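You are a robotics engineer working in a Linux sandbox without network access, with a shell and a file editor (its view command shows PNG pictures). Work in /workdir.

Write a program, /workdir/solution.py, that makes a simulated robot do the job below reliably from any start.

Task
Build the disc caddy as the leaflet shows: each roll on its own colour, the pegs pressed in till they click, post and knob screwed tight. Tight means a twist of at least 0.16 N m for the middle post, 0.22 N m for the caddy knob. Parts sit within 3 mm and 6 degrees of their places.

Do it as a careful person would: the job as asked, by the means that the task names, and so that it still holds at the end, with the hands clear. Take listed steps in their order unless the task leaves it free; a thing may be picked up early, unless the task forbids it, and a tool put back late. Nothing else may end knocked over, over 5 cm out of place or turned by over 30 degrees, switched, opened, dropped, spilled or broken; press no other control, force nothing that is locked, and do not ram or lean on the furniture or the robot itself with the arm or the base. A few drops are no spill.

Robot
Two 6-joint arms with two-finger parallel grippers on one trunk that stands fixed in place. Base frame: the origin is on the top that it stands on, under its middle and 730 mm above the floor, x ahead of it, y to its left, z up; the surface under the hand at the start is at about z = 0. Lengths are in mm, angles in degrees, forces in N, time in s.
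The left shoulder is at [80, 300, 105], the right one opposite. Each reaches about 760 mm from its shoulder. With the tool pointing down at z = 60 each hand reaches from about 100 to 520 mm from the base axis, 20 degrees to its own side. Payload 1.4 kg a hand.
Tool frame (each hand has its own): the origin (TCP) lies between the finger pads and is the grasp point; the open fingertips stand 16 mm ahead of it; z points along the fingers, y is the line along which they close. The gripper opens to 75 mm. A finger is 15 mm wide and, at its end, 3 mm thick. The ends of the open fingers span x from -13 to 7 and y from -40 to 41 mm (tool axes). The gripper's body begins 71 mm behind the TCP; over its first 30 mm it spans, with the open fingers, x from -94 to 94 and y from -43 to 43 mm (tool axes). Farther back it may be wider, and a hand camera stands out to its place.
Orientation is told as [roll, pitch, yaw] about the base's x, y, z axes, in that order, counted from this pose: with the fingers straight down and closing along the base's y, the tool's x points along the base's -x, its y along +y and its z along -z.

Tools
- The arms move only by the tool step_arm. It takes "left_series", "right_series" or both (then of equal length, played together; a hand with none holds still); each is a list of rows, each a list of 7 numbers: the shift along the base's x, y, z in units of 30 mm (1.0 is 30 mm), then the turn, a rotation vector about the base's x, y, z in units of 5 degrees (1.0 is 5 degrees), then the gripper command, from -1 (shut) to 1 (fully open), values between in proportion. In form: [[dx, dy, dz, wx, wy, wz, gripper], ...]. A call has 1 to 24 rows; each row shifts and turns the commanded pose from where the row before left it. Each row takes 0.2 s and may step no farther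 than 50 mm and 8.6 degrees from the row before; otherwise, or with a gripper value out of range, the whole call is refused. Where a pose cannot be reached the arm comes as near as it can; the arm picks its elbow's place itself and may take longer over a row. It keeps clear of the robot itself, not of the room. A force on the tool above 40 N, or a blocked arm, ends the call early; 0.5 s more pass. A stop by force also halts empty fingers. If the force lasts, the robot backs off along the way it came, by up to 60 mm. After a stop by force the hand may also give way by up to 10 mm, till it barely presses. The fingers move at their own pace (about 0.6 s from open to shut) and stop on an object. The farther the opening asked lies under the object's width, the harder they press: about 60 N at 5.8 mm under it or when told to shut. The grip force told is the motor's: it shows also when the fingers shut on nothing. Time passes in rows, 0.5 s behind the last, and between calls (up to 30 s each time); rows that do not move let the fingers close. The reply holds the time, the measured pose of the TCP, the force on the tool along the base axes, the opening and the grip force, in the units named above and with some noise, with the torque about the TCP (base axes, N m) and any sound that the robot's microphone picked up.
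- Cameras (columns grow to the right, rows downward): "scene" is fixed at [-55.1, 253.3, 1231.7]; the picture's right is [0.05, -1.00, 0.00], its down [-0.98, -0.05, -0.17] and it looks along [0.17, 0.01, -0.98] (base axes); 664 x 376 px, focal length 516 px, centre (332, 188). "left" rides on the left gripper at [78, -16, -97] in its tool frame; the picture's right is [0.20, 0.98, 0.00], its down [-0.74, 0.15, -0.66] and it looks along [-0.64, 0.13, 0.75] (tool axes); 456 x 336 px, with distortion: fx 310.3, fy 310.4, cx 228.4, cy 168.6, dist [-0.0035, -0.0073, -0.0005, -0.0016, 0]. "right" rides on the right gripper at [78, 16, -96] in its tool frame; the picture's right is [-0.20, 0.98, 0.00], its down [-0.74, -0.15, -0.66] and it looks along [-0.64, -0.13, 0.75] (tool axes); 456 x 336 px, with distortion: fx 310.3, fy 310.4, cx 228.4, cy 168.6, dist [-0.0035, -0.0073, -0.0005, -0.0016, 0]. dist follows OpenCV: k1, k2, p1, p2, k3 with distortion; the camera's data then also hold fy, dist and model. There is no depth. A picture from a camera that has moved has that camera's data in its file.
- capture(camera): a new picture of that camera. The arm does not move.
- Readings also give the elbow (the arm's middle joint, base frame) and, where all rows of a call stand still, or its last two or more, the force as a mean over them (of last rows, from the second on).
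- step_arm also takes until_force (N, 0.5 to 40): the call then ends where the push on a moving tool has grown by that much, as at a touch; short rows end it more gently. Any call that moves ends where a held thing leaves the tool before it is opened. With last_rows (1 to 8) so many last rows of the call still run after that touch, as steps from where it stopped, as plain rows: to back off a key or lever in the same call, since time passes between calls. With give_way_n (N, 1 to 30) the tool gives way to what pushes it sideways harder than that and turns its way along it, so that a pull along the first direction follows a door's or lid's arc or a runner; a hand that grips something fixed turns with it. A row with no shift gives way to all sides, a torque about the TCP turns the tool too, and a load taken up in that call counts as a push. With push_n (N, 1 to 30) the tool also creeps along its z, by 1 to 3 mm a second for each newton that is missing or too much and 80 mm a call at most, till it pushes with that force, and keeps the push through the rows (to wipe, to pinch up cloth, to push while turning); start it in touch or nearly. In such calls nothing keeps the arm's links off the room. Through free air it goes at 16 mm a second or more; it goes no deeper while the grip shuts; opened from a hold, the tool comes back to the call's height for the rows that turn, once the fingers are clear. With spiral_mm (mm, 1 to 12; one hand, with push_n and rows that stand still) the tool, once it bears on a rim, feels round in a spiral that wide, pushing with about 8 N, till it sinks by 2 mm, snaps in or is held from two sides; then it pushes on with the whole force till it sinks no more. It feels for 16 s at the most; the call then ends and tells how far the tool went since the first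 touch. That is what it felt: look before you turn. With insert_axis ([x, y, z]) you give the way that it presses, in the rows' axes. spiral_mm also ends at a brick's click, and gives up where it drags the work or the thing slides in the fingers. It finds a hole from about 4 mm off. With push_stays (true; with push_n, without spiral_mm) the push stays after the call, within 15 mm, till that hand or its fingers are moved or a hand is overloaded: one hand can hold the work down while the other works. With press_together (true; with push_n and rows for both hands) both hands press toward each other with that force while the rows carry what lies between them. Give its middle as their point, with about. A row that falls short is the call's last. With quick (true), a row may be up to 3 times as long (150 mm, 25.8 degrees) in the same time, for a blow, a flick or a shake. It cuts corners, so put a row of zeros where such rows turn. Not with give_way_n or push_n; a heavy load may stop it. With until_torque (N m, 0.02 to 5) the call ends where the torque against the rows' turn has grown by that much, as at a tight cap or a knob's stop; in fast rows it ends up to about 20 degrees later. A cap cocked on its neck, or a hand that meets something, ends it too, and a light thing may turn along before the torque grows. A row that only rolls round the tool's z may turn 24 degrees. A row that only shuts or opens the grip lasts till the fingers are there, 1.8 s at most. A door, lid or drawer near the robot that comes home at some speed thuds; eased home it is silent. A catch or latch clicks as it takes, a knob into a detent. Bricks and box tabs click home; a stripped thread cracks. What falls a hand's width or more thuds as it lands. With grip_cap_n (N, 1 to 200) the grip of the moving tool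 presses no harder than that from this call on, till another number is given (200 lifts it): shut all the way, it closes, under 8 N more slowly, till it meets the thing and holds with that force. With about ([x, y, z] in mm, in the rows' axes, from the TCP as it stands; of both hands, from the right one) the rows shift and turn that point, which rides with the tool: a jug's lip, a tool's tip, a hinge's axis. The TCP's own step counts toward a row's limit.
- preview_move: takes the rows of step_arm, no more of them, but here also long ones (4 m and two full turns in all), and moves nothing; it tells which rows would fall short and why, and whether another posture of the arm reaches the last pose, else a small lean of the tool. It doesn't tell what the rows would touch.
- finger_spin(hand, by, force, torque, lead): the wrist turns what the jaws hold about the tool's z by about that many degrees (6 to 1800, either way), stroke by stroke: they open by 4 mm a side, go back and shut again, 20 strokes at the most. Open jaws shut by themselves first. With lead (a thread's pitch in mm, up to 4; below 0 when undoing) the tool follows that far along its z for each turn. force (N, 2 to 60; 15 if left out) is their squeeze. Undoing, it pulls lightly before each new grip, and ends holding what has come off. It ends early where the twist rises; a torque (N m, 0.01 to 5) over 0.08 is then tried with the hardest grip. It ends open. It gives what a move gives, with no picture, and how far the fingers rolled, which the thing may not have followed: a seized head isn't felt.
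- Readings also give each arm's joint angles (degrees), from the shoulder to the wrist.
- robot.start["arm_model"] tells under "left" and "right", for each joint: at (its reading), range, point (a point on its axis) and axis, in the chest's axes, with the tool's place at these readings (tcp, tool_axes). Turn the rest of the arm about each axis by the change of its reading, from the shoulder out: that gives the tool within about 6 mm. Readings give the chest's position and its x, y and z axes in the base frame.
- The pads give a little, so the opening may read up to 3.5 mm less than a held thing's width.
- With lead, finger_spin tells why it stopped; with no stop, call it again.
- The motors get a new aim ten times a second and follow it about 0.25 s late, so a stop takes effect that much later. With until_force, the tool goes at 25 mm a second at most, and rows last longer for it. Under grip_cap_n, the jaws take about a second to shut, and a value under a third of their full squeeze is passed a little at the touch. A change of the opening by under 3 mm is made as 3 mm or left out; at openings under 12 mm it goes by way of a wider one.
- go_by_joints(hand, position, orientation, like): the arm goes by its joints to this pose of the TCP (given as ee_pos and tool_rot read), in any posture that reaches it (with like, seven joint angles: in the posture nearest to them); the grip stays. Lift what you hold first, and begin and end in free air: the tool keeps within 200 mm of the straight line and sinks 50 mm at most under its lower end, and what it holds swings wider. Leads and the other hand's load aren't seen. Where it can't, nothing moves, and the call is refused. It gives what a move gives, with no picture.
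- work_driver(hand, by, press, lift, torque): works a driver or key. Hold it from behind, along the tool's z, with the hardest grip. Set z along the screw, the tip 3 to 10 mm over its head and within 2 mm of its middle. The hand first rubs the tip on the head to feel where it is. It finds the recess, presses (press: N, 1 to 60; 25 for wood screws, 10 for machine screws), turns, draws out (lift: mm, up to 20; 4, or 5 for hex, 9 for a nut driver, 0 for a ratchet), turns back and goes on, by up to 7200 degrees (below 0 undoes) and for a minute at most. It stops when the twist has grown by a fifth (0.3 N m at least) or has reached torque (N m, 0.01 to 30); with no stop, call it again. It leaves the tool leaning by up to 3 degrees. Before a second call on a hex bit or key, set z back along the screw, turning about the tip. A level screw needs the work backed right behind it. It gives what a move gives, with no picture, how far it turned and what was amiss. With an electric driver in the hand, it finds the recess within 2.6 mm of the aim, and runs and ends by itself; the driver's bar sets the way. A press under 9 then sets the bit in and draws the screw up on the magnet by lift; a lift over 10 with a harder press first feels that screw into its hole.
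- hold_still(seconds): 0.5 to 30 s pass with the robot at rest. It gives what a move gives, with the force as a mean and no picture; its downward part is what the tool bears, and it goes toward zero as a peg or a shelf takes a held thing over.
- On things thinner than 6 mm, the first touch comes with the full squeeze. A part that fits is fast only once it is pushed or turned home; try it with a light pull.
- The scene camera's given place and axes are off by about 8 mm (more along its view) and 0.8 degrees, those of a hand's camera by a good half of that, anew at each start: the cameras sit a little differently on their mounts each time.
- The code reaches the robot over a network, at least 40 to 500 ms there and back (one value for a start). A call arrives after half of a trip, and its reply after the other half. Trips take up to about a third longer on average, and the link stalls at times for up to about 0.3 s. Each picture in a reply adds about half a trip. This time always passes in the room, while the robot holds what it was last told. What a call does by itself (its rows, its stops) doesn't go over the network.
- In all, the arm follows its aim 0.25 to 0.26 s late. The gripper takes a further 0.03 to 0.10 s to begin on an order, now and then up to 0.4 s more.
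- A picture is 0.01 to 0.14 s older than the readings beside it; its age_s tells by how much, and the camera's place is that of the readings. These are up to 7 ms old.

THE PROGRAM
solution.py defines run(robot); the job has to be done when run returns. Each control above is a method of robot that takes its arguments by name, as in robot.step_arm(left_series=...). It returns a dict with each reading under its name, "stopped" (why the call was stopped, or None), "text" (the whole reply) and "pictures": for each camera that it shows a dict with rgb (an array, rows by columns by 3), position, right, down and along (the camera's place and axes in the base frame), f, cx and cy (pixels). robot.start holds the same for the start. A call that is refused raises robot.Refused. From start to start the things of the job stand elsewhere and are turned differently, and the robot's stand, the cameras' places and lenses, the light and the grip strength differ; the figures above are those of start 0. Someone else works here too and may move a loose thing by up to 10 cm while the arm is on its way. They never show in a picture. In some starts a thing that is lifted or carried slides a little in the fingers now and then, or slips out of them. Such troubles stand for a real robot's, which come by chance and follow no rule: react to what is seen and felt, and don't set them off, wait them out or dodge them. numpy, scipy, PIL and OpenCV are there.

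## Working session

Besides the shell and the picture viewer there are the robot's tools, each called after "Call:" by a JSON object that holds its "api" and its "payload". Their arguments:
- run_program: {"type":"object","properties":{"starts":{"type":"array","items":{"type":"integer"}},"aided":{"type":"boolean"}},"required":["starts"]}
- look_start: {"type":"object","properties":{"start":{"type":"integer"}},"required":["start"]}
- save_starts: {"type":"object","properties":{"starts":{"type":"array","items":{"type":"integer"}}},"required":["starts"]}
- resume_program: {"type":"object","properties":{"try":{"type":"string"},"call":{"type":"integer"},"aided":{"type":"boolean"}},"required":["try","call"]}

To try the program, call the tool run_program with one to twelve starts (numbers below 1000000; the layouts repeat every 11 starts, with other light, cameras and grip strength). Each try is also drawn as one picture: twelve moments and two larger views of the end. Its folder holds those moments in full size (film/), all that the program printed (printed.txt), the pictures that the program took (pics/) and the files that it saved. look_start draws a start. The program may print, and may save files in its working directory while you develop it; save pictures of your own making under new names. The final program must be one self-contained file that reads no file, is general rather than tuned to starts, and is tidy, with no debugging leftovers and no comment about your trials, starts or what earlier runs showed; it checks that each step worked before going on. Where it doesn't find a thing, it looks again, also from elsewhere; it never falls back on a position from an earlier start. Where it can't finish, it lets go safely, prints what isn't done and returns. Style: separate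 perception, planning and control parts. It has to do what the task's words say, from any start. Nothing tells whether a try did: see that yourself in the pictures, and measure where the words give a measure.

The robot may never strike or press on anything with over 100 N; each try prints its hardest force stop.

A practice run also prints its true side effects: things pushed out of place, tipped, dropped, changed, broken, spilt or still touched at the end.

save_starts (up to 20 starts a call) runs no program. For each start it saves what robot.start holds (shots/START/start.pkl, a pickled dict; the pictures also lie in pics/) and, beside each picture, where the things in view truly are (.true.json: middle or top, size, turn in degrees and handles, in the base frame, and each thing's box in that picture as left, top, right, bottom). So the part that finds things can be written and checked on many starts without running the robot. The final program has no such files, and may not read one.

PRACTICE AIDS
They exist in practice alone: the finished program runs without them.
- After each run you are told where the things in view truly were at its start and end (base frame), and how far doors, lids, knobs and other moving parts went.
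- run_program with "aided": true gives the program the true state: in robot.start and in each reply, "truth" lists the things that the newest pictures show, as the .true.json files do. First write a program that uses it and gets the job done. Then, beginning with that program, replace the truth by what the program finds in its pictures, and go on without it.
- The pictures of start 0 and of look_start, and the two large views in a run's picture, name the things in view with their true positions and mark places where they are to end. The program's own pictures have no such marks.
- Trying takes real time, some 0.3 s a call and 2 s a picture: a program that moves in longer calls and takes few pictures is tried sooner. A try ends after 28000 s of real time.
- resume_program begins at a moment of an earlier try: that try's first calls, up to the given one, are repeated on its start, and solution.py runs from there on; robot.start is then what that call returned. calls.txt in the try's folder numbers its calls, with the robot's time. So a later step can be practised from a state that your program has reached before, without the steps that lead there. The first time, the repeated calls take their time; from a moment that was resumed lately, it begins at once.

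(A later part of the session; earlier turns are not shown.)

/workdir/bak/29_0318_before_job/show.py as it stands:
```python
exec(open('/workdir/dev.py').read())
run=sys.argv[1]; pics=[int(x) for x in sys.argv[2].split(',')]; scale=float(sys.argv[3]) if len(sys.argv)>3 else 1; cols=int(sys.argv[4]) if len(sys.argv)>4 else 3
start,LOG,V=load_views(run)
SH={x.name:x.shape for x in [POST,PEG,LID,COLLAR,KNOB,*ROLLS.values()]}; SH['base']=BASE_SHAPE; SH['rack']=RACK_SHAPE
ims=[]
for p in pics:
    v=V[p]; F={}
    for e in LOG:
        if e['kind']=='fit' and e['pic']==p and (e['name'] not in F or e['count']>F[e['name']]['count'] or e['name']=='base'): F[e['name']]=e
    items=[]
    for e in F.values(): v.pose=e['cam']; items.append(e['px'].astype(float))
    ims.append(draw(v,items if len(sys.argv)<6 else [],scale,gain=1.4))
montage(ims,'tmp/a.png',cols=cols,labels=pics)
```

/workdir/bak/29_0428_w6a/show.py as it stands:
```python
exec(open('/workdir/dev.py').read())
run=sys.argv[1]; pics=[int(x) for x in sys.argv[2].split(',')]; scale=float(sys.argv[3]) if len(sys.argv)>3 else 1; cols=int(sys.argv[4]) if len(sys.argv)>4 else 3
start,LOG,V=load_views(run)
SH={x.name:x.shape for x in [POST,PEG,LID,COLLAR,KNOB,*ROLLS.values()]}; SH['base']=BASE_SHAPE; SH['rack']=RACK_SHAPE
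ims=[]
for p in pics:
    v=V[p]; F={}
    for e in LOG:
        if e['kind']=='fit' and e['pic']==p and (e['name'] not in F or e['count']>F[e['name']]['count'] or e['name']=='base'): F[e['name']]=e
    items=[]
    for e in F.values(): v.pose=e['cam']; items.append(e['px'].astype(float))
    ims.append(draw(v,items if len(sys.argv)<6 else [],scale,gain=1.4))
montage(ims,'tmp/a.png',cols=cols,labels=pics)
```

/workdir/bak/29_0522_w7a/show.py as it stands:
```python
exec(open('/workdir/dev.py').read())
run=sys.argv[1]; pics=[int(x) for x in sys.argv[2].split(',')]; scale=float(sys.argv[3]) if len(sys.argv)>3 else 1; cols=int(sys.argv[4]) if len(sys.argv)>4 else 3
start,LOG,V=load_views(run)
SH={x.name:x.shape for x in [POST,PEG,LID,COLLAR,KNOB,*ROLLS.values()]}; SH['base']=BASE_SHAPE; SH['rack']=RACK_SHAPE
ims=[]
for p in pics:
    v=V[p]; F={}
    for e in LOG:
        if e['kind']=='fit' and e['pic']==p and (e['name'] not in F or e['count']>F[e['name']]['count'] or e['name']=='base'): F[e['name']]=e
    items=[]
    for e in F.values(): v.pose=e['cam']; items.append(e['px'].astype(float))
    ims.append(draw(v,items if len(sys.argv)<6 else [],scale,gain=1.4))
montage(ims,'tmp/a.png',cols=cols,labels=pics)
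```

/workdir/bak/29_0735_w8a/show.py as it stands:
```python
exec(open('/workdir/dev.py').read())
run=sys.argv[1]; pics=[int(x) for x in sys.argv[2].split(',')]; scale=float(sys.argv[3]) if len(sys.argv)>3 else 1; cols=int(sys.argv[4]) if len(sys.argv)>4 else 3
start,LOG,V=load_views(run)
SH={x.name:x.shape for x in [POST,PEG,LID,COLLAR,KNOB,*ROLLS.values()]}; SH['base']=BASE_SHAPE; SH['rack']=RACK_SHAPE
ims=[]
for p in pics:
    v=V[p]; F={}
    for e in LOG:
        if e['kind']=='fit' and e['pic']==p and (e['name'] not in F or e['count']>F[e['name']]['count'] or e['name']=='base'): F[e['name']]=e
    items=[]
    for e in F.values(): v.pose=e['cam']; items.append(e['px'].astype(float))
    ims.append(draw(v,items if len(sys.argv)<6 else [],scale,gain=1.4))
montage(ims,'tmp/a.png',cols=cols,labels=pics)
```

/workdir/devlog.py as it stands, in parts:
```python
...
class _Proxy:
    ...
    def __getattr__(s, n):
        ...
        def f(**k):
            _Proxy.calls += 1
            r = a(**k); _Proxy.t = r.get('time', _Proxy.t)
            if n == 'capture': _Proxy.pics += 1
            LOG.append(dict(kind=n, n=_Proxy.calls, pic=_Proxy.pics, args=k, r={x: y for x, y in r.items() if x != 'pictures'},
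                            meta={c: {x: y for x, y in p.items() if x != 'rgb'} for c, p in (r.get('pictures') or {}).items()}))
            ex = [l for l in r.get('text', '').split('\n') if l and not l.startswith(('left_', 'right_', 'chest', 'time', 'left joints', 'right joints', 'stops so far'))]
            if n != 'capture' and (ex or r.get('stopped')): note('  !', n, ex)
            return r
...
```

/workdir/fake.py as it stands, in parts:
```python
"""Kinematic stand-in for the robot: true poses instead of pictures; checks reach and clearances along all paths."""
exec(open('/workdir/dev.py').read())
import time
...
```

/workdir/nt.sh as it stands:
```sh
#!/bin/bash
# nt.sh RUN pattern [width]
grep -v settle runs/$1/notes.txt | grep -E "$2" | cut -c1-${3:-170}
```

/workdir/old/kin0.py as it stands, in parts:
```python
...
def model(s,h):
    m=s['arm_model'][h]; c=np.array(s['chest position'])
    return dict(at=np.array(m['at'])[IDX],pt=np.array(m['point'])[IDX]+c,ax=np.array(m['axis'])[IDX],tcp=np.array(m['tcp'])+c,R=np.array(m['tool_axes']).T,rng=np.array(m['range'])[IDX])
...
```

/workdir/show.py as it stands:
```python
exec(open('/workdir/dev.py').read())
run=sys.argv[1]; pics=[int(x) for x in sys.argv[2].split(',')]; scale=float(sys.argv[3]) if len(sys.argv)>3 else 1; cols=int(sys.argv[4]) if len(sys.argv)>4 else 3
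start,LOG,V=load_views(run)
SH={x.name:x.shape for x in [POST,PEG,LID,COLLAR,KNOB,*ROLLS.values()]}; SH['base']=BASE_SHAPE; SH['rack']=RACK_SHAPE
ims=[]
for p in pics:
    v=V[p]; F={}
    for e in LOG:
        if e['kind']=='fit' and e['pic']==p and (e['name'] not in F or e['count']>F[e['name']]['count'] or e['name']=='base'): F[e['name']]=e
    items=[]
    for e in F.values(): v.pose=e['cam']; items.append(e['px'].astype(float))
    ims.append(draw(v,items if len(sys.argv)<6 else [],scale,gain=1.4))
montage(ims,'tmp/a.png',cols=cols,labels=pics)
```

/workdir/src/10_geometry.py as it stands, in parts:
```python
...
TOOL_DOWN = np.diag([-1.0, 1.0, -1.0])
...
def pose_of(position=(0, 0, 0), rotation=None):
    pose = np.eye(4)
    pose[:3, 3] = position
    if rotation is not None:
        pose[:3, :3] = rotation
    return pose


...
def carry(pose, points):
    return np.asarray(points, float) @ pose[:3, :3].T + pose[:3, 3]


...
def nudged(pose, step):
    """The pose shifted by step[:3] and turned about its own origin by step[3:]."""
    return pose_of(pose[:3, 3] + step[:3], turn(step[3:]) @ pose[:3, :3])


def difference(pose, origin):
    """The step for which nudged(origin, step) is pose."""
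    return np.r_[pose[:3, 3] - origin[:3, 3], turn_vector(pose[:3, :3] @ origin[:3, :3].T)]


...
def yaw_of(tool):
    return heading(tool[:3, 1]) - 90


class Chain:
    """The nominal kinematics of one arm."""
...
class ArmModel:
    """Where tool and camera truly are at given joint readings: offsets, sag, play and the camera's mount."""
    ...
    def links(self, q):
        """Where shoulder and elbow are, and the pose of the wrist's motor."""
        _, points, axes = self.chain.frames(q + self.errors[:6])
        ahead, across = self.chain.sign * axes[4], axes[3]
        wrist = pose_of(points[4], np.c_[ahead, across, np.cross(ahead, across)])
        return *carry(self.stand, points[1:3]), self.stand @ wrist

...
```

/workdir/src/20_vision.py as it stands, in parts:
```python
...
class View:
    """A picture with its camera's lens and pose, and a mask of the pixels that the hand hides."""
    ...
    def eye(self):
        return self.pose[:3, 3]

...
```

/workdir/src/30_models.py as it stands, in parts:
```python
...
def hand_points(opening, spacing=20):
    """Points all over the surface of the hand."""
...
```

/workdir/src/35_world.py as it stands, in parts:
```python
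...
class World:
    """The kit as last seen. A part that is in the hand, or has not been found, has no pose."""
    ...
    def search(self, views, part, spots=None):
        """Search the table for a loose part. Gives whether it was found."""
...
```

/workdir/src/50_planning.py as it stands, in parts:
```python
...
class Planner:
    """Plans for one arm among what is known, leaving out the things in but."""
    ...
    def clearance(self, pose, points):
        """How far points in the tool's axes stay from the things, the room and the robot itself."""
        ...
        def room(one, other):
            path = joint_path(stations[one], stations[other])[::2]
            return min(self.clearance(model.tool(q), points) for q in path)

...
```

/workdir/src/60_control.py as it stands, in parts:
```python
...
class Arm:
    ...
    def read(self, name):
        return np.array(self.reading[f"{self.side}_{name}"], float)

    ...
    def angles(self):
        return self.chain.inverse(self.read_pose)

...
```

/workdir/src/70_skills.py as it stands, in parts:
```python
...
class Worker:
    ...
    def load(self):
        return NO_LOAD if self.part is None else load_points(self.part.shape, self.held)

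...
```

```bash
cd /workdir && cat > t64.py <<'EOF'
exec(open('/workdir/dev.py').read())
import re, collections
out=pickle.load(open('runs/043_start0/self.pkl','rb'))
print(collections.Counter(re.sub(r'[\d.,]+\s*','',o[-1])[:110] for o in out).most_common(8))
ch=Chain('left'); model=ArmModel(ch,np.eye(4))
start=pickle.load(open('shots/0/start.pkl','rb')); W=World(View(start['pictures']['scene'])); W.room.left=3000; W.room.right=-3000
rm=ArmModel(Chain('right'),np.eye(4)); pl=Planner(model,W,rm,np.array([0,26,73,81,90,0.]))
hand=hand_points(12,6); R=[]
for b,p,tw,z,poses,t in out:
    m=re.search(r"\(row (\d+): ([^;]*);",t)
    if m and 'body' in m.group(2):
        k=int(m.group(1))-1
        if k==0: continue
        P=nudged(poses[k],difference(poses[k-1],poses[k])/2); pts=carry(P,hand); q=model.angles(P); sh,el,wr=model.links(q)
        d=np.linalg.norm(pts[:,:2]-[60,300],axis=1); gap=np.hypot(np.maximum(d-52,0),np.maximum(pts[:,2]-105,0)); i=gap.argmin()
        R.append((pl.clearance(P,hand),b,p,tw,z,260-10*k+5,gap[i],*hand[i],pts[i,2]))
R=np.array(R); print(len(R),np.percentile(R[:,0],[0,10,25,50,75,90,100]))
np.set_printoptions(precision=0)
print(R[np.argsort(-R[:,0])][:200:5])
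EOF
python t64.py
```

```text
[("left hand would fall short: row (row : the arm would meet the robot's body; short by mm and degrees; no clear ", 671), ('every row is in reach', 206), ('left hand would fall short: row (row : joint at its end (is at the shoulder); short by mm and degrees; no clea', 9), ('left hand would fall short: row (row : joint at its end (is at the shoulder); short by mm and degrees; another', 7), ("left hand would fall short: row (row : the arm would meet the robot's body; short by mm and degrees; another p", 7)]
642 [-44.77 -20.13  -3.66  14.63  25.    25.    25.  ]
[[  25.   68.   32.   53.   12.  165.   45.    7.   43. -101.   94.]
 [  25.  -32.   -8. -112.   40.  145.   39.  -46.  -43.  -62.   95.]
 [  25.    4.  -16. -106.   75.  125.   34.  -35.  -43.  -62.  126.]
 [  25.   83.  -16.  -77.   75.  115.   40.    7.  -27.  -42.  117.]
 [  25.   60.  -16. -106.   40.  135.   35.  -17.  -43.  -68.  101.]
 [  25.  -78.  -24.   94.   62.  155.   62.    1.   43.  -62.  120.]
 [  25.  -10.   32.  -62.   75.  135.   34.    7.  -43.  -62.  124.]
 [  25.   53.    0.   97.   40.  145.   49.  -17.   43.  -62.  102.]
 [  25.   86.  -24. -100.   12.  165.   68.    7.  -43.  -84.   92.]
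 [  25.  -57.   32.   15.   12.  235.   29.  102.   32. -122.   61.]
 [  25.  -42.    8.  -87.   90.  115.   43.    7.  -24.  -35.  124.]
 [  25.  -25.   -8.  -81.   40.  125.   31.    7.  -43.  -62.  103.]
 [  25.   28.   24.  -78.   62.  135.   39.    7.  -43.  -62.  116.]
 [  25.  -77.   -8.   70.   40.  145.   54.    7.   43.  -62.  103.]
 [  25.   64.   24.   96.   12.  155.   59.  -52.   43.  -79.  105.]
 [  25.   66.  -24.  -79.   62.  135.   51.    7.  -43.  -62.  122.]
 [  25.  -67.    8.   97.   40.  155.   59.  -29.   43.  -62.  106.]
 [  25.  -78.   -8.   75.   90.  115.   44.    7.   22.  -32.  122.]
 [  25.  -71.   16.  -67.   90.  115.   39.    7.  -24.  -35.  122.]
 [  25.   34.   24.   79.   62.  135.   39.    7.   43.  -62.  116.]
 [  25.  -91.    8.   82.   90.  115.   43.    7.   24.  -35.  124.]
 [  25.   61.   -8. -104.   90.  115.   40.  -30.  -24.  -35.  121.]
 [  25.  -21.   -8.   86.   75.  115.   38.    7.   28.  -44.  120.]
 [  25.  -72.    8.   95.   40.  155.   59.  -23.   43.  -62.  105.]
 [  25.   62.  -24.   79.   75.  115.   41.    7.   27.  -42.  116.]
 [  25.   17.    8.  -90.   62.  125.   36.    1.  -43.  -62.  124.]
 [  25.   74.    8.  -86.   40.  155.   60.    1.  -43.  -62.  102.]
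 [  25.  -17.   24.  -84.   75.  125.   40.    7.  -43.  -62.  129.]
 [  25.   18.   16. -113.   90.  115.   40.  -39.  -18.  -21.  121.]
 [  25.   12.    8.   84.   90.  115.   43.    7.   24.  -35.  124.]
 [  25.  -37.   16.  -53.  130.   95.   36.    6.   -9.   13.  116.]
 [  25.  -45.  -24.  108.   40.  135.   33.  -17.   43.  -62.   90.]
 [  25.  -82.   24.  -56.   12.  175.   62.   68.  -32.  -88.   65.]
 [  25.   92.   32.   78.   12.  175.   76.    1.   43.  -68.   69.]
 [  25.   29.    0.   68.   40.  125.   31.    7.   43.  -62.  102.]
 [  25.   75.    0. -115.   62.  145.   41.  -58.  -43.  -62.  124.]
 [  25.  -33.    0.  -91.   90.  115.   44.   -3.  -22.  -32.  122.]
 [  25.  -77.    0.  -70.   90.  115.   43.    7.  -22.  -32.  122.]
 [  25.   79.    8.   84.   75.  125.   43.    7.   43.  -62.  136.]
 [  25.   49.    8.   99.   90.  115.   44.  -18.   22.  -32.  124.]]
```

```bash
cd /workdir && cat > t65.py <<'EOF'
exec(open('/workdir/dev.py').read())
import re
out=pickle.load(open('runs/043_start0/self.pkl','rb')); ch=Chain('left'); B=[];F=[]
for b,p,tw,z,poses,t in out:
    m=re.search(r"\(row (\d+): ([^;]*);",t)
    if m and 'body' in m.group(2):
        k=int(m.group(1))-1
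        if k: B.append(nudged(poses[k],difference(poses[k-1],poses[k])/2))
    elif not m: F.append(poses[-1])
B=np.array(B);F=np.array(F)
def seg(P,zs):  # foot axis points in tool frame
    pts=np.array([(60,300,z) for z in zs],float); return np.einsum('nji,nkj->nki',P[:,:3,:3],pts[None]-P[:,None,:3,3])
def gap(x,P):
    pts=seg(P,np.linspace(x[0],x[1],12)); S=x[2:].reshape(-1,4)
    return np.min([np.linalg.norm(np.c_[pts[...,0].ravel(),abs(pts[...,1]).ravel(),pts[...,2].ravel()].reshape(pts.shape)-s[:3],axis=-1).min(1)-s[3] for s in S],0)
best=None
rng=np.random.default_rng(0)
for K in (2,3,4,5):
  best=None
  for tr in range(8):
    S0=np.array([(-44,0,-90,130),(85,0,-105,100),(0,0,-10,80),(-44,0,-150,110),(-10,30,-70,100)],float)[:K]+rng.normal(0,12,(K,4))
    r=least_squares(lambda x:np.r_[gap(x,B),np.minimum(gap(x,F),0)],np.r_[0,70,S0.ravel()],loss='soft_l1',f_scale=3,max_nfev=80)
    if best is None or r.cost<best.cost: best=r
  g=gap(best.x,B); print(K,round(best.cost),best.x.round(),np.percentile(g,[0,1,10,50,90,99,100]).round(),gap(best.x,F).min().round())
EOF
python t65.py
```

```text
2 16810 [-162.   86.  -19.   22.  -47.  111.   83.    1.  -91.   92.] [-40. -34. -12.  -0.  22.  45. 140.] -5.0
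3 15019 [-542.   87.  -11.   51.  -55.   87.   97.   13.  -88.   77.   -6.   33.   15.   82.] [-37. -32. -11.  -0.  18.  47. 140.] -5.0
4 12306 [-510.   94.   55.  252.  -92.  124.   88.    7.  -92.   84.  -19.   20.  -47.  109.  -40.   -6. -173.   94.] [-46. -34. -14.   0.  12.  34.  62.] -7.0
5 10984 [   99.    81.    99.   150.   -61.    63.   105.    25.   -80.    59. -1028. -1399.  -644.  1907.  -111.   409.  -297.   343.   -12.    33.   -39.    93.] [-42. -33. -11.   0.  13.  29.  54.] -24.0
```

```bash
cd /workdir && cat > t66.py <<'EOF'
exec(open('/workdir/dev.py').read())
import re
out=pickle.load(open('runs/043_start0/self.pkl','rb')); ch=Chain('left'); D=[]
for b,p,tw,z,poses,t in out:
    m=re.search(r"\(row (\d+): ([^;]*);",t)
    if m and 'body' in m.group(2): D.append((b,p,tw,z,260-10*(int(m.group(1))-1)+5))
    elif not m: D.append((b,p,tw,z,-(260-10*(len(poses)-1))))
D=np.array(D)
for p in (0,16,32,-16):
  for z in (40,90,130,170):
    d=D[(D[:,1]==p)&(D[:,3]==z)]; d=d[np.argsort(abs(d[:,2]))]
    print(p,z,' '.join(f'{t:.0f}:{r:.0f}({b:.0f})' for b,_,t,_,r in d))
EOF
python t66.py
```

```text
0 40 -2:155(74) -14:155(-6) -41:125(65) -46:265(-90) -47:115(75) -47:105(-23) 48:105(32) -50:125(-44) 60:115(-27) 61:115(12) 63:115(-7) 64:115(2) 68:155(84) 68:125(29) 94:155(-73) 97:145(53) 108:135(16)
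0 90 4:105(-68) 6:95(32) 26:75(13) -27:95(61) -49:105(59) 62:105(-5) -64:105(55) -70:115(-77) -73:115(-74) 77:115(20) 90:115(-40) -91:115(-33) -99:115(43) 110:125(44)
0 130 -2:-80(-77) -6:-80(-48) -30:85(-1) 34:-90(-71) 39:-90(-68) 69:105(-81) -73:105(-53) -74:105(-7) 75:-110(54) 76:-110(-33) -77:-110(32) -95:-120(50)
0 170 -3:-170(6) -5:-170(6) -8:-170(-20) 10:-170(-62) -14:-170(-18) -25:-180(67) -37:-180(61) 38:-180(-62) -38:-180(-63) 40:-180(94) 43:-180(-21) -52:-190(-40) -74:-200(5) -82:-210(18) -89:-210(90) 93:-220(-8) 97:-220(-9) -98:-220(-54) -105:-220(-14) 106:-230(-34) -111:-230(-41)
16 40 4:185(-12) -8:195(28) 26:265(-88) 28:135(74) -31:165(19) -53:125(-4) 60:125(6) -67:145(-61) 83:145(60) 88:125(-15) 89:155(82) -95:155(87) -108:155(75)
16 90 -2:165(-26) -5:165(61) -11:165(-5) -18:155(94) 35:85(-33) -40:95(50) -48:105(-4) 54:105(37) -67:115(-71) -69:115(-87) -87:115(-14) -109:115(44) -113:115(18)
16 130 -2:95(57) 3:75(-46) 4:65(4) -7:95(-53) 10:-60(33) 10:-60(-42) -38:85(72) -45:85(-69) -46:265(-95) 47:85(-75) 49:85(-16) -51:95(-71) -53:95(-37) 62:95(39) -64:105(-90) 74:-110(82) 83:-120(55) 88:-130(-28) -97:-150(81) 100:-160(-30) 106:255(-84)
16 170 -24:-100(82) 38:-120(10) 39:-120(72) 46:-120(85) -53:-130(-45) -55:-140(52) 59:-140(-48) 69:-160(40) -74:-180(-64) -80:-200(-69) -83:-210(46) -83:-210(16) -84:-220(75) 85:-220(-15)
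32 40 16:175(-52) -21:205(-24) -26:195(-0) 26:125(-63) -31:175(-5) 31:115(-63) 38:125(-13) 51:135(-8) -94:-150(-44) -95:-160(46)
32 90 -28:165(72) 40:105(49) -41:105(91) -45:105(-11) 58:115(-22) -65:125(58) 72:125(10) 73:125(-31) -78:125(-66) -84:-120(53) -85:-120(66) 90:-130(-57) -92:-130(13)
32 130 1:145(47) -14:155(39) 33:-90(50) 33:-90(10) 37:-90(-65) 45:-100(-51) -63:-130(-70) -67:-130(77) 92:-200(-31)
32 170 -1:-70(-1) 17:-90(-80) -26:-100(82) -27:-100(74) 27:-100(-92) -29:-100(-4) 29:-100(-17) 31:-110(-64) -35:-110(69) 49:-130(11) 61:-160(-31) 63:-170(28) 64:-170(92) -75:-210(-64)
-16 40 9:265(-92) -11:125(-66) -19:125(26) -25:125(-28) -40:115(0) 53:95(-60) 57:145(66) 63:105(-33) -74:125(61) 83:155(90) 84:155(84) 85:135(46) -106:135(60)
-16 90 -8:95(-72) 12:65(-40) -19:85(30) 37:85(35) -44:95(42) -64:105(-62) -85:105(90) 89:115(3) -98:115(80)
-16 130 -49:-140(-14) -52:-140(67) -69:-130(12) -80:-130(6) -91:-130(-52) 93:-130(42) -112:-130(-11)
-16 170 -112:-190(-14)
```

```bash
cd /workdir && cat > t67.py <<'EOF'
exec(open('/workdir/dev.py').read())
for run in ['042_start32','042_start31','035_start20']:
    start,LOG=pickle.load(open(f'runs/{run}/log.pkl','rb')); n=0
    for e in LOG:
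        if e['kind']=='step_arm' and 'other arm' in e['r']['text'] and n<3:
            n+=1; r=e['r']; P={s:pose_of(r[s+'_ee_pos'],Rotation.from_euler('xyz',r[s+'_tool_rot'],degrees=True).as_matrix()@TOOL_DOWN) for s in ('left','right')}
            line=np.linspace([60,300,105],carry(P['left'],(-110,0,-160)),20); pts=carry(P['right'],hand_points(75))
            d=np.linalg.norm(pts[:,None,:2]-line[None,:,:2],axis=2); i,k=np.unravel_index(d.argmin(),d.shape)
            print(run,e['n'],'right',P['right'][:3,3],round(yaw_of(P['right'])),'left',P['left'][:3,3],r['left_elbow'],'min',d.min().round(),hand_points(75)[i],k)
EOF
python t67.py
```

```text
042_start32 718 right [101.2 151.9 211.1] 24 left [199.3 438.9 271. ] [2.1, 239.9, 348.1] min 105.0 [-33.  62. -50.] 0
042_start32 738 right [101.5 150.6 210.9] 24 left [201.3 438.9 267.4] [1.1, 239.9, 347.8] min 107.0 [-33.  62. -50.] 0
042_start32 755 right [101.3 151.9 209.5] 24 left [201.3 439.  267.4] [1.1, 239.9, 347.8] min 105.0 [-33.  62. -50.] 0
042_start31 68 right [109.9 139.1 186.5] -19 left [194.8 431.5 268. ] [-4.9, 234.9, 344.0] min 119.0 [  7.   63.  -56.5] 0
042_start31 69 right [108.9 139.1 186.3] -19 left [194.9 431.4 268. ] [-4.9, 234.9, 344.0] min 119.0 [  7.   63.  -56.5] 0
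042_start31 71 right [108.7 139.5 187.4] -19 left [194.9 431.4 267.9] [-4.9, 234.9, 344.0] min 119.0 [  7.   63.  -56.5] 0
035_start20 68 right [107.  136.  185.1] -19 left [195.3 431.8 267.8] [-5.9, 235.9, 344.2] min 121.0 [  7.   63.  -56.5] 0
035_start20 69 right [106.2 137.1 185.4] -19 left [195.4 431.8 267.8] [-5.9, 235.9, 344.2] min 120.0 [  7.   63.  -56.5] 0
035_start20 71 right [106.2 137.2 185.4] -19 left [195.4 431.8 267.7] [-5.9, 235.9, 344.2] min 120.0 [  7.   63.  -56.5] 0
```

```bash
cd /workdir && cat > t68.py <<'EOF'
import re,sys,glob,numpy as np
num=r'-?\d+\.?\d*(?:e-?\d+)?'; R=[]
for f in sorted(glob.glob('runs/04[012]*/notes.txt')):
    for l in open(f):
        b=l.split('] ',1)[-1]; v=[float(x) for x in re.findall(num,b)]
        if b.startswith('down 3'): g=v[3]; P=[]
        if b.startswith('press '): P.append((v[2],v[8],'True' in b))
        if b.startswith('pressed') and len(P)>2:
            g0=v[2]-P[-1][0]; R.append((g,g0,g0+P[0][0],g0+P[1][0],P[1][1],g0+P[2][0],P[2][1],P[-1][2],len(P),P[-1][1]))
R=np.array(R); np.set_printoptions(precision=1,suppress=True,linewidth=150)
print(R[np.argsort(-R[:,3])][:14]); print(np.percentile(R[R[:,7]>0],[0,10,50,90,100],axis=0))
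EOF
python t68.py; ./nt.sh 042_start26 'down 3|press|rim seen|held peg|\] base' 150 | grep -A46 'down 3 \[.* 9\.[45][0-9]*\]' | grep -v 'base' | awk 'NR<=34' | cut -c1-130
```

```text
[[ 9.  13.3 11.3 10.5 12.8  9.7 16.5  0.   7.  27.6]
 [ 8.8  9.5  8.4  7.9 12.4  7.3 16.1  0.   8.  28.1]
 [ 9.  10.2  8.6  7.9 11.8  4.1  9.1  1.   5.  20.9]
 [ 9.4 10.1  9.   7.6 16.6  3.2 19.4  1.   3.  19.4]
 [ 8.   8.4  6.1  5.4 10.8  4.3 14.3  1.   5.  20.1]
 [ 8.4  9.1  6.5  5.4 11.9  4.2 15.5  1.   5.  24.4]
 [ 7.5  8.1  6.2  5.4  7.8  4.3 12.2  1.   5.  16. ]
 [ 7.8  8.7  7.3  5.3 11.4  4.  15.1  1.   5.  20.5]
 [ 7.5  7.9  6.5  5.1 12.5  4.3 15.3  1.   4.  13.2]
 [ 8.   8.6  6.1  5.1 11.7  4.  16.2  1.   4.  17.5]
 [ 8.9  9.   7.5  5.1 11.5  4.2 15.4  1.   4.  17.4]
 [ 7.7  8.1  7.   5.  10.9  4.3 15.1  1.   5.  19.4]
 [ 7.4  7.8  6.1  5.  11.   3.9 15.6  1.   5.  21. ]
 [ 8.1  8.8  6.2  4.9  9.7  3.4 13.3  1.   4.  16.1]]
[[ 3.9  3.8 -4.3 -6.9  7.8 -8.3  9.1  1.   3.   9.8]
 [ 5.7  6.1  3.6  1.8  8.8 -2.4 12.   1.   3.  12.7]
 [ 6.7  7.1  4.7  3.  10.4  1.4 13.8  1.   4.  16.2]
 [ 7.8  8.5  6.4  5.  12.   3.8 16.2  1.   5.  20.9]
 [ 9.4 10.2  9.   7.9 16.6  4.3 19.4  1.   5.  24.4]]
[531 p104 t774] down 3 [ 1.66 -1.55  9.54] [0.4 0.5 6.7]
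[532 p105 t774] held peg [ 0.02 -0.07 -0.19  0.01 -0.02 -0.  ] 0.91 39 [ 1.09 -0.22  0.03  0.08  0.96 -0.  ] 0.89 39
[532 p105 t774] rim seen [ 2.56 -0.01 10.13]
[535 p106 t776] held peg [ 0.33 -0.1  -1.65  0.05  0.25 -0.  ] 0.86 36 [-2.42  0.16  3.46 -0.13 -3.3  -0.  ] 0.95 41
[541 p106 t782] down 3 [ 0.85 -0.32 11.53] [ 2.6 -0.3  9.7]
[542 p107 t782] held peg [ 0.45 -0.07  1.13  0.01  0.02  0.  ] 0.84 36 [-0.39  0.02  0.46 -0.06 -1.06 -0.  ] 0.88 37
[542 p107 t782] rim seen [ 0.16 -0.38 10.75]
[545 p108 t784] held peg [-0.53  0.1  -0.67 -0.03 -0.21  0.  ] 0.93 41 [-0.88  0.08 -0.61 -0.08 -1.23 -0.  ] 0.95 40
[548 p108 t788] down 3 [-0.08 -0.04 11.15] [4.  1.2 9.9]
[549 p109 t788] held peg [ 0.2  -0.05  0.68  0.01 -0.04  0.  ] 0.81 35 [ 6.51 -0.48  2.84  0.21  6.63  0.  ] 0.82 42
[549 p109 t788] rim seen [ 1.39  0.19 10.81]
[552 p110 t790] held peg [ 0.46 -0.08 -0.03  0.01  0.16 -0.  ] 0.84 37 [-0.56  0.05 -0.63 -0.07 -1.   -0.  ] 0.93 39
[557 p110 t795] down 3 [ 1.33 -0.49 10.23] [ 3.2 -0.4  9.9]
[558 p111 t795] held peg [-0.02 -0.03 -0.19 -0.01  0.03 -0.  ] 0.84 37 [ 4.36 -0.34  1.92  0.16  5.14 -0.  ] 0.84 42
[558 p111 t795] rim seen [ 0.09 -0.72 10.92]
[561 p112 t797] held peg [-0.    0.05 -1.79 -0.02  0.11  0.  ] 0.91 39 [ 0.39 -0.03 -2.2   0.01  0.18 -0.  ] 0.91 39
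[565 p112 t801] down 3 [ 0.4  -0.74 12.58] [0.5 0.4 9.8]
[566 p113 t801] held peg [ 0.39 -0.12  1.62  0.03  0.   -0.  ] 0.91 40 [-1.02  0.09  1.19 -0.09 -1.4  -0.  ] 0.95 40
[566 p113 t801] rim seen [ 0.07  1.38 11.19]
[569 p114 t804] held peg [-0.35  0.11 -1.54 -0.04 -0.04  0.  ] 0.88 38 [-0.2   0.05 -2.18 -0.02 -0.36  0.  ] 0.86 38
[574 p114 t809] down 3 [ 1.81 -1.29 12.47] [ 2.7  0.9 11.6]
[575 p115 t809] held peg [ 0.39 -0.13  1.48  0.02  0.07 -0.  ] 0.89 39 [-1.2   0.12  1.24 -0.1  -1.29 -0.  ] 0.95 40
[575 p115 t809] rim seen [ 2.39 -1.75 11.1 ]
[578 p116 t811] held peg [-0.35  0.08 -2.02 -0.02  0.02  0.  ] 0.93 40 [-1.29  0.16 -0.65 -0.09 -1.53  0.  ] 1.0 42
[581 p116 t814] down 3 [ 0.37  0.06 12.59] [ 1.7 -0.4 10.5]
[582 p117 t814] held peg [ 0.62 -0.05 -1.98  0.03  0.36  0.  ] 0.86 37 [-0.91  0.11  1.05 -0.1  -1.73 -0.  ] 0.88 37
[582 p117 t814] rim seen [ 1.2   0.41 15.67]
[585 p118 t817] held peg [ 0.44 -0.09 -0.59  0.05  0.18 -0.  ] 0.88 38 [-1.37  0.11  2.71 -0.1  -2.2  -0.  ] 0.93 39
[594 p118 t825] down 3 [ 0.53 -0.03  9.36] [ 2.1 -0.5 11.9]
[596 p118 t827] press [ 0.5   0.7  -1.1  -0.17  0.23 -0.02] [ 3.  -1.1 14.3] False
[597 p118 t828] press [ 0.8  -0.   -2.5  -0.24  0.44  0.07] [-0.3 -0.2 16.6] False
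[598 p118 t829] press [ 0.4   0.3  -6.9  -0.21  0.64  0.07] [-0.4 -0.6 19.4] True
[598 p118 t829] pressed [-0.51  0.38  3.17] True
```

```bash
cd /workdir && ./nt.sh 042_start35 'search peg|locate peg' 150; python show.py 042_start35 70,73,77,81 1 4;  ./nt.sh 042_start34 '.' 150 | grep -B7 -A16 'TROUBLE' | grep -v settle | cut -c1-150; ./nt.sh 042_start30 '.' 150 | grep -B2 -A2 'TROUBLE' | cut -c1-150
```

```text
[337 p70 t554] held search peg [-29.6    0.05 -20.65   0.02 -34.84  -0.  ] 0.89 8
[352 p73 t575] locate peg [-0.21  1.18 -0.44] 0.67 18 0.52
[361 p76 t590] search peg [(382.0, 225.0, 0.56), (365.0, 262.0, 0.32)]
[364 p77 t595] locate peg [-2.03 -2.15 -0.03] 0.47 19 0.6
[371 p80 t604] search peg [(385.0, 222.0, 0.59), (490.0, 298.0, 0.33)]
[374 p81 t608] locate peg [-4.52 -0.52  0.03] 0.44 18 0.62
[381 p84 t617] search peg [(382.0, 225.0, 0.59), (308.0, 245.0, 0.31)]
[384 p85 t621] locate peg [-2.75 -2.   -0.03] 0.5 20 0.64
[387 p86 t624] locate peg [-0.24  0.49  0.06] 0.47 27 0.57
[389 p87 t627] locate peg [-1.6  -0.02 -0.18] 0.41 31 0.52
[398 p90 t639] search peg [(382.0, 223.0, 0.59), (345.0, 248.0, 0.29)]
[401 p91 t643] locate peg [-1.24 -1.12  0.02] 0.51 21 0.61
[404 p92 t646] locate peg [ 2.12  2.29 -0.2 ] 0.55 32 0.51
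[406 p93 t649] locate peg [ 1.58 -0.78 -0.02] 0.45 35 0.55
[415 p96 t661] search peg [(383.0, 225.0, 0.61), (343.0, 250.0, 0.3)]
[418 p97 t665] locate peg [-3.04 -2.   -0.01] 0.55 22 0.58
[421 p98 t668] locate peg [ 3.13  2.8  -0.01] 0.49 29 0.59
[423 p99 t671] locate peg [-4.67 -1.52  0.31] 0.45 35 0.5
[427 p100 t674] locate peg [ 0.36 -0.57 -0.13] 0.41 31 0.53
[666 p129 t1059] down 20 [-0.24 -0.6  20.24] [1.6 2.1 0.4]
[667 p129 t1060] down 10 [-0.3   0.05  9.31] [ 2.  -0.3  1.2]
[668 p129 t1062] down 2 [-0.37 -0.23  1.69] [ 1.1 -0.2  1.1]
[669 p129 t1063] down -2.5 [ 0.15 -0.24 -1.05] [ 0.4 -0.3  4.2]
[669 p129 t1063] found at (0, 0)
[672 p130 t1065] base [-1.12 -0.49  0.95 -0.01  0.12 -0.41] 0.75 748
[672 p130 t1065] seated collar [-0.37  0.22  7.21  0.02  0.05 -0.  ] 0.63 41
[672 p130 t1065] TROUBLE the collar does not sit right
[673 p130 t1067] grip collar 20 29
[676 p131 t1071] locate collar [-3.91  0.52 -2.78] 1.0 68 0.28
[679 p132 t1074] locate collar [-0.87  0.64 -3.06] 0.74 50 0.4
[681 p133 t1077] locate collar [ 1.08 -1.12 -4.12] 0.72 49 0.33
[681 p133 t1077] grasp miss 2.5847885318868085 [ 0.15 -0.05 -0.1 ]
[683 p133 t1079] opening 23.4 50.0 held [ 3.02 -0.14 20.19]
[684 p133 t1081] bring collar 28 twist 0
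[687 p134 t1083] held collar [-0.76 -0.05  5.01  0.    0.11 -0.  ] 1.0 58 [-1.89  0.08  6.69 -0.03  0.67  0.  ] 0.98 56
[687 p134 t1083] base [ 1.26  0.38  0.87 -0.11 -0.18  0.17] 0.79 392
[689 p135 t1086] held collar [-0.72  0.03  1.05 -0.03  0.05  0.  ] 0.98 55 [-1.2   0.09  1.79 -0.03  0.44  0.  ] 0.98 56
[689 p135 t1086] base [-0.22  0.12  0.87 -0.07 -0.3   0.16] 0.81 616
[690 p135 t1088] aligned 2.5 [ 0.1   0.28 29.9 ]
[691 p135 t1089] down 20 [ 0.62  0.95 20.17] [ 1.  -0.8  0.8]
[692 p135 t1091] down 10 [0.09 0.59 9.87] [ 0.7 -0.9  0.7]
[693 p135 t1092] down 2 [-0.61 -0.92  0.28] [0.6 0.5 0.4]
[694 p135 t1094] down -2.5 [ 0.26 -0.11 -0.3 ] [ 2.1 -0.6  6.3]
[77 p24 t142] held post [-0.15  0.32  0.49 -0.17  0.34  0.01] 0.77 164 [ 2.77  0.3   4.53  0.05  1.94 -0.  ] 0.93 196
[77 p24 t142] base [ 0.39  2.58  0.26  0.08 -0.02  0.  ] 0.65 48
[77 p24 t142] TROUBLE the base is not where it was
[92 p28 t169] base again [-0.62 -1.16 -0.26 -0.28  0.08 -0.06] 0.7992351816443595 418
[92 p28 t169] first stroke 56.74007855878126 -123.25992144121874
```

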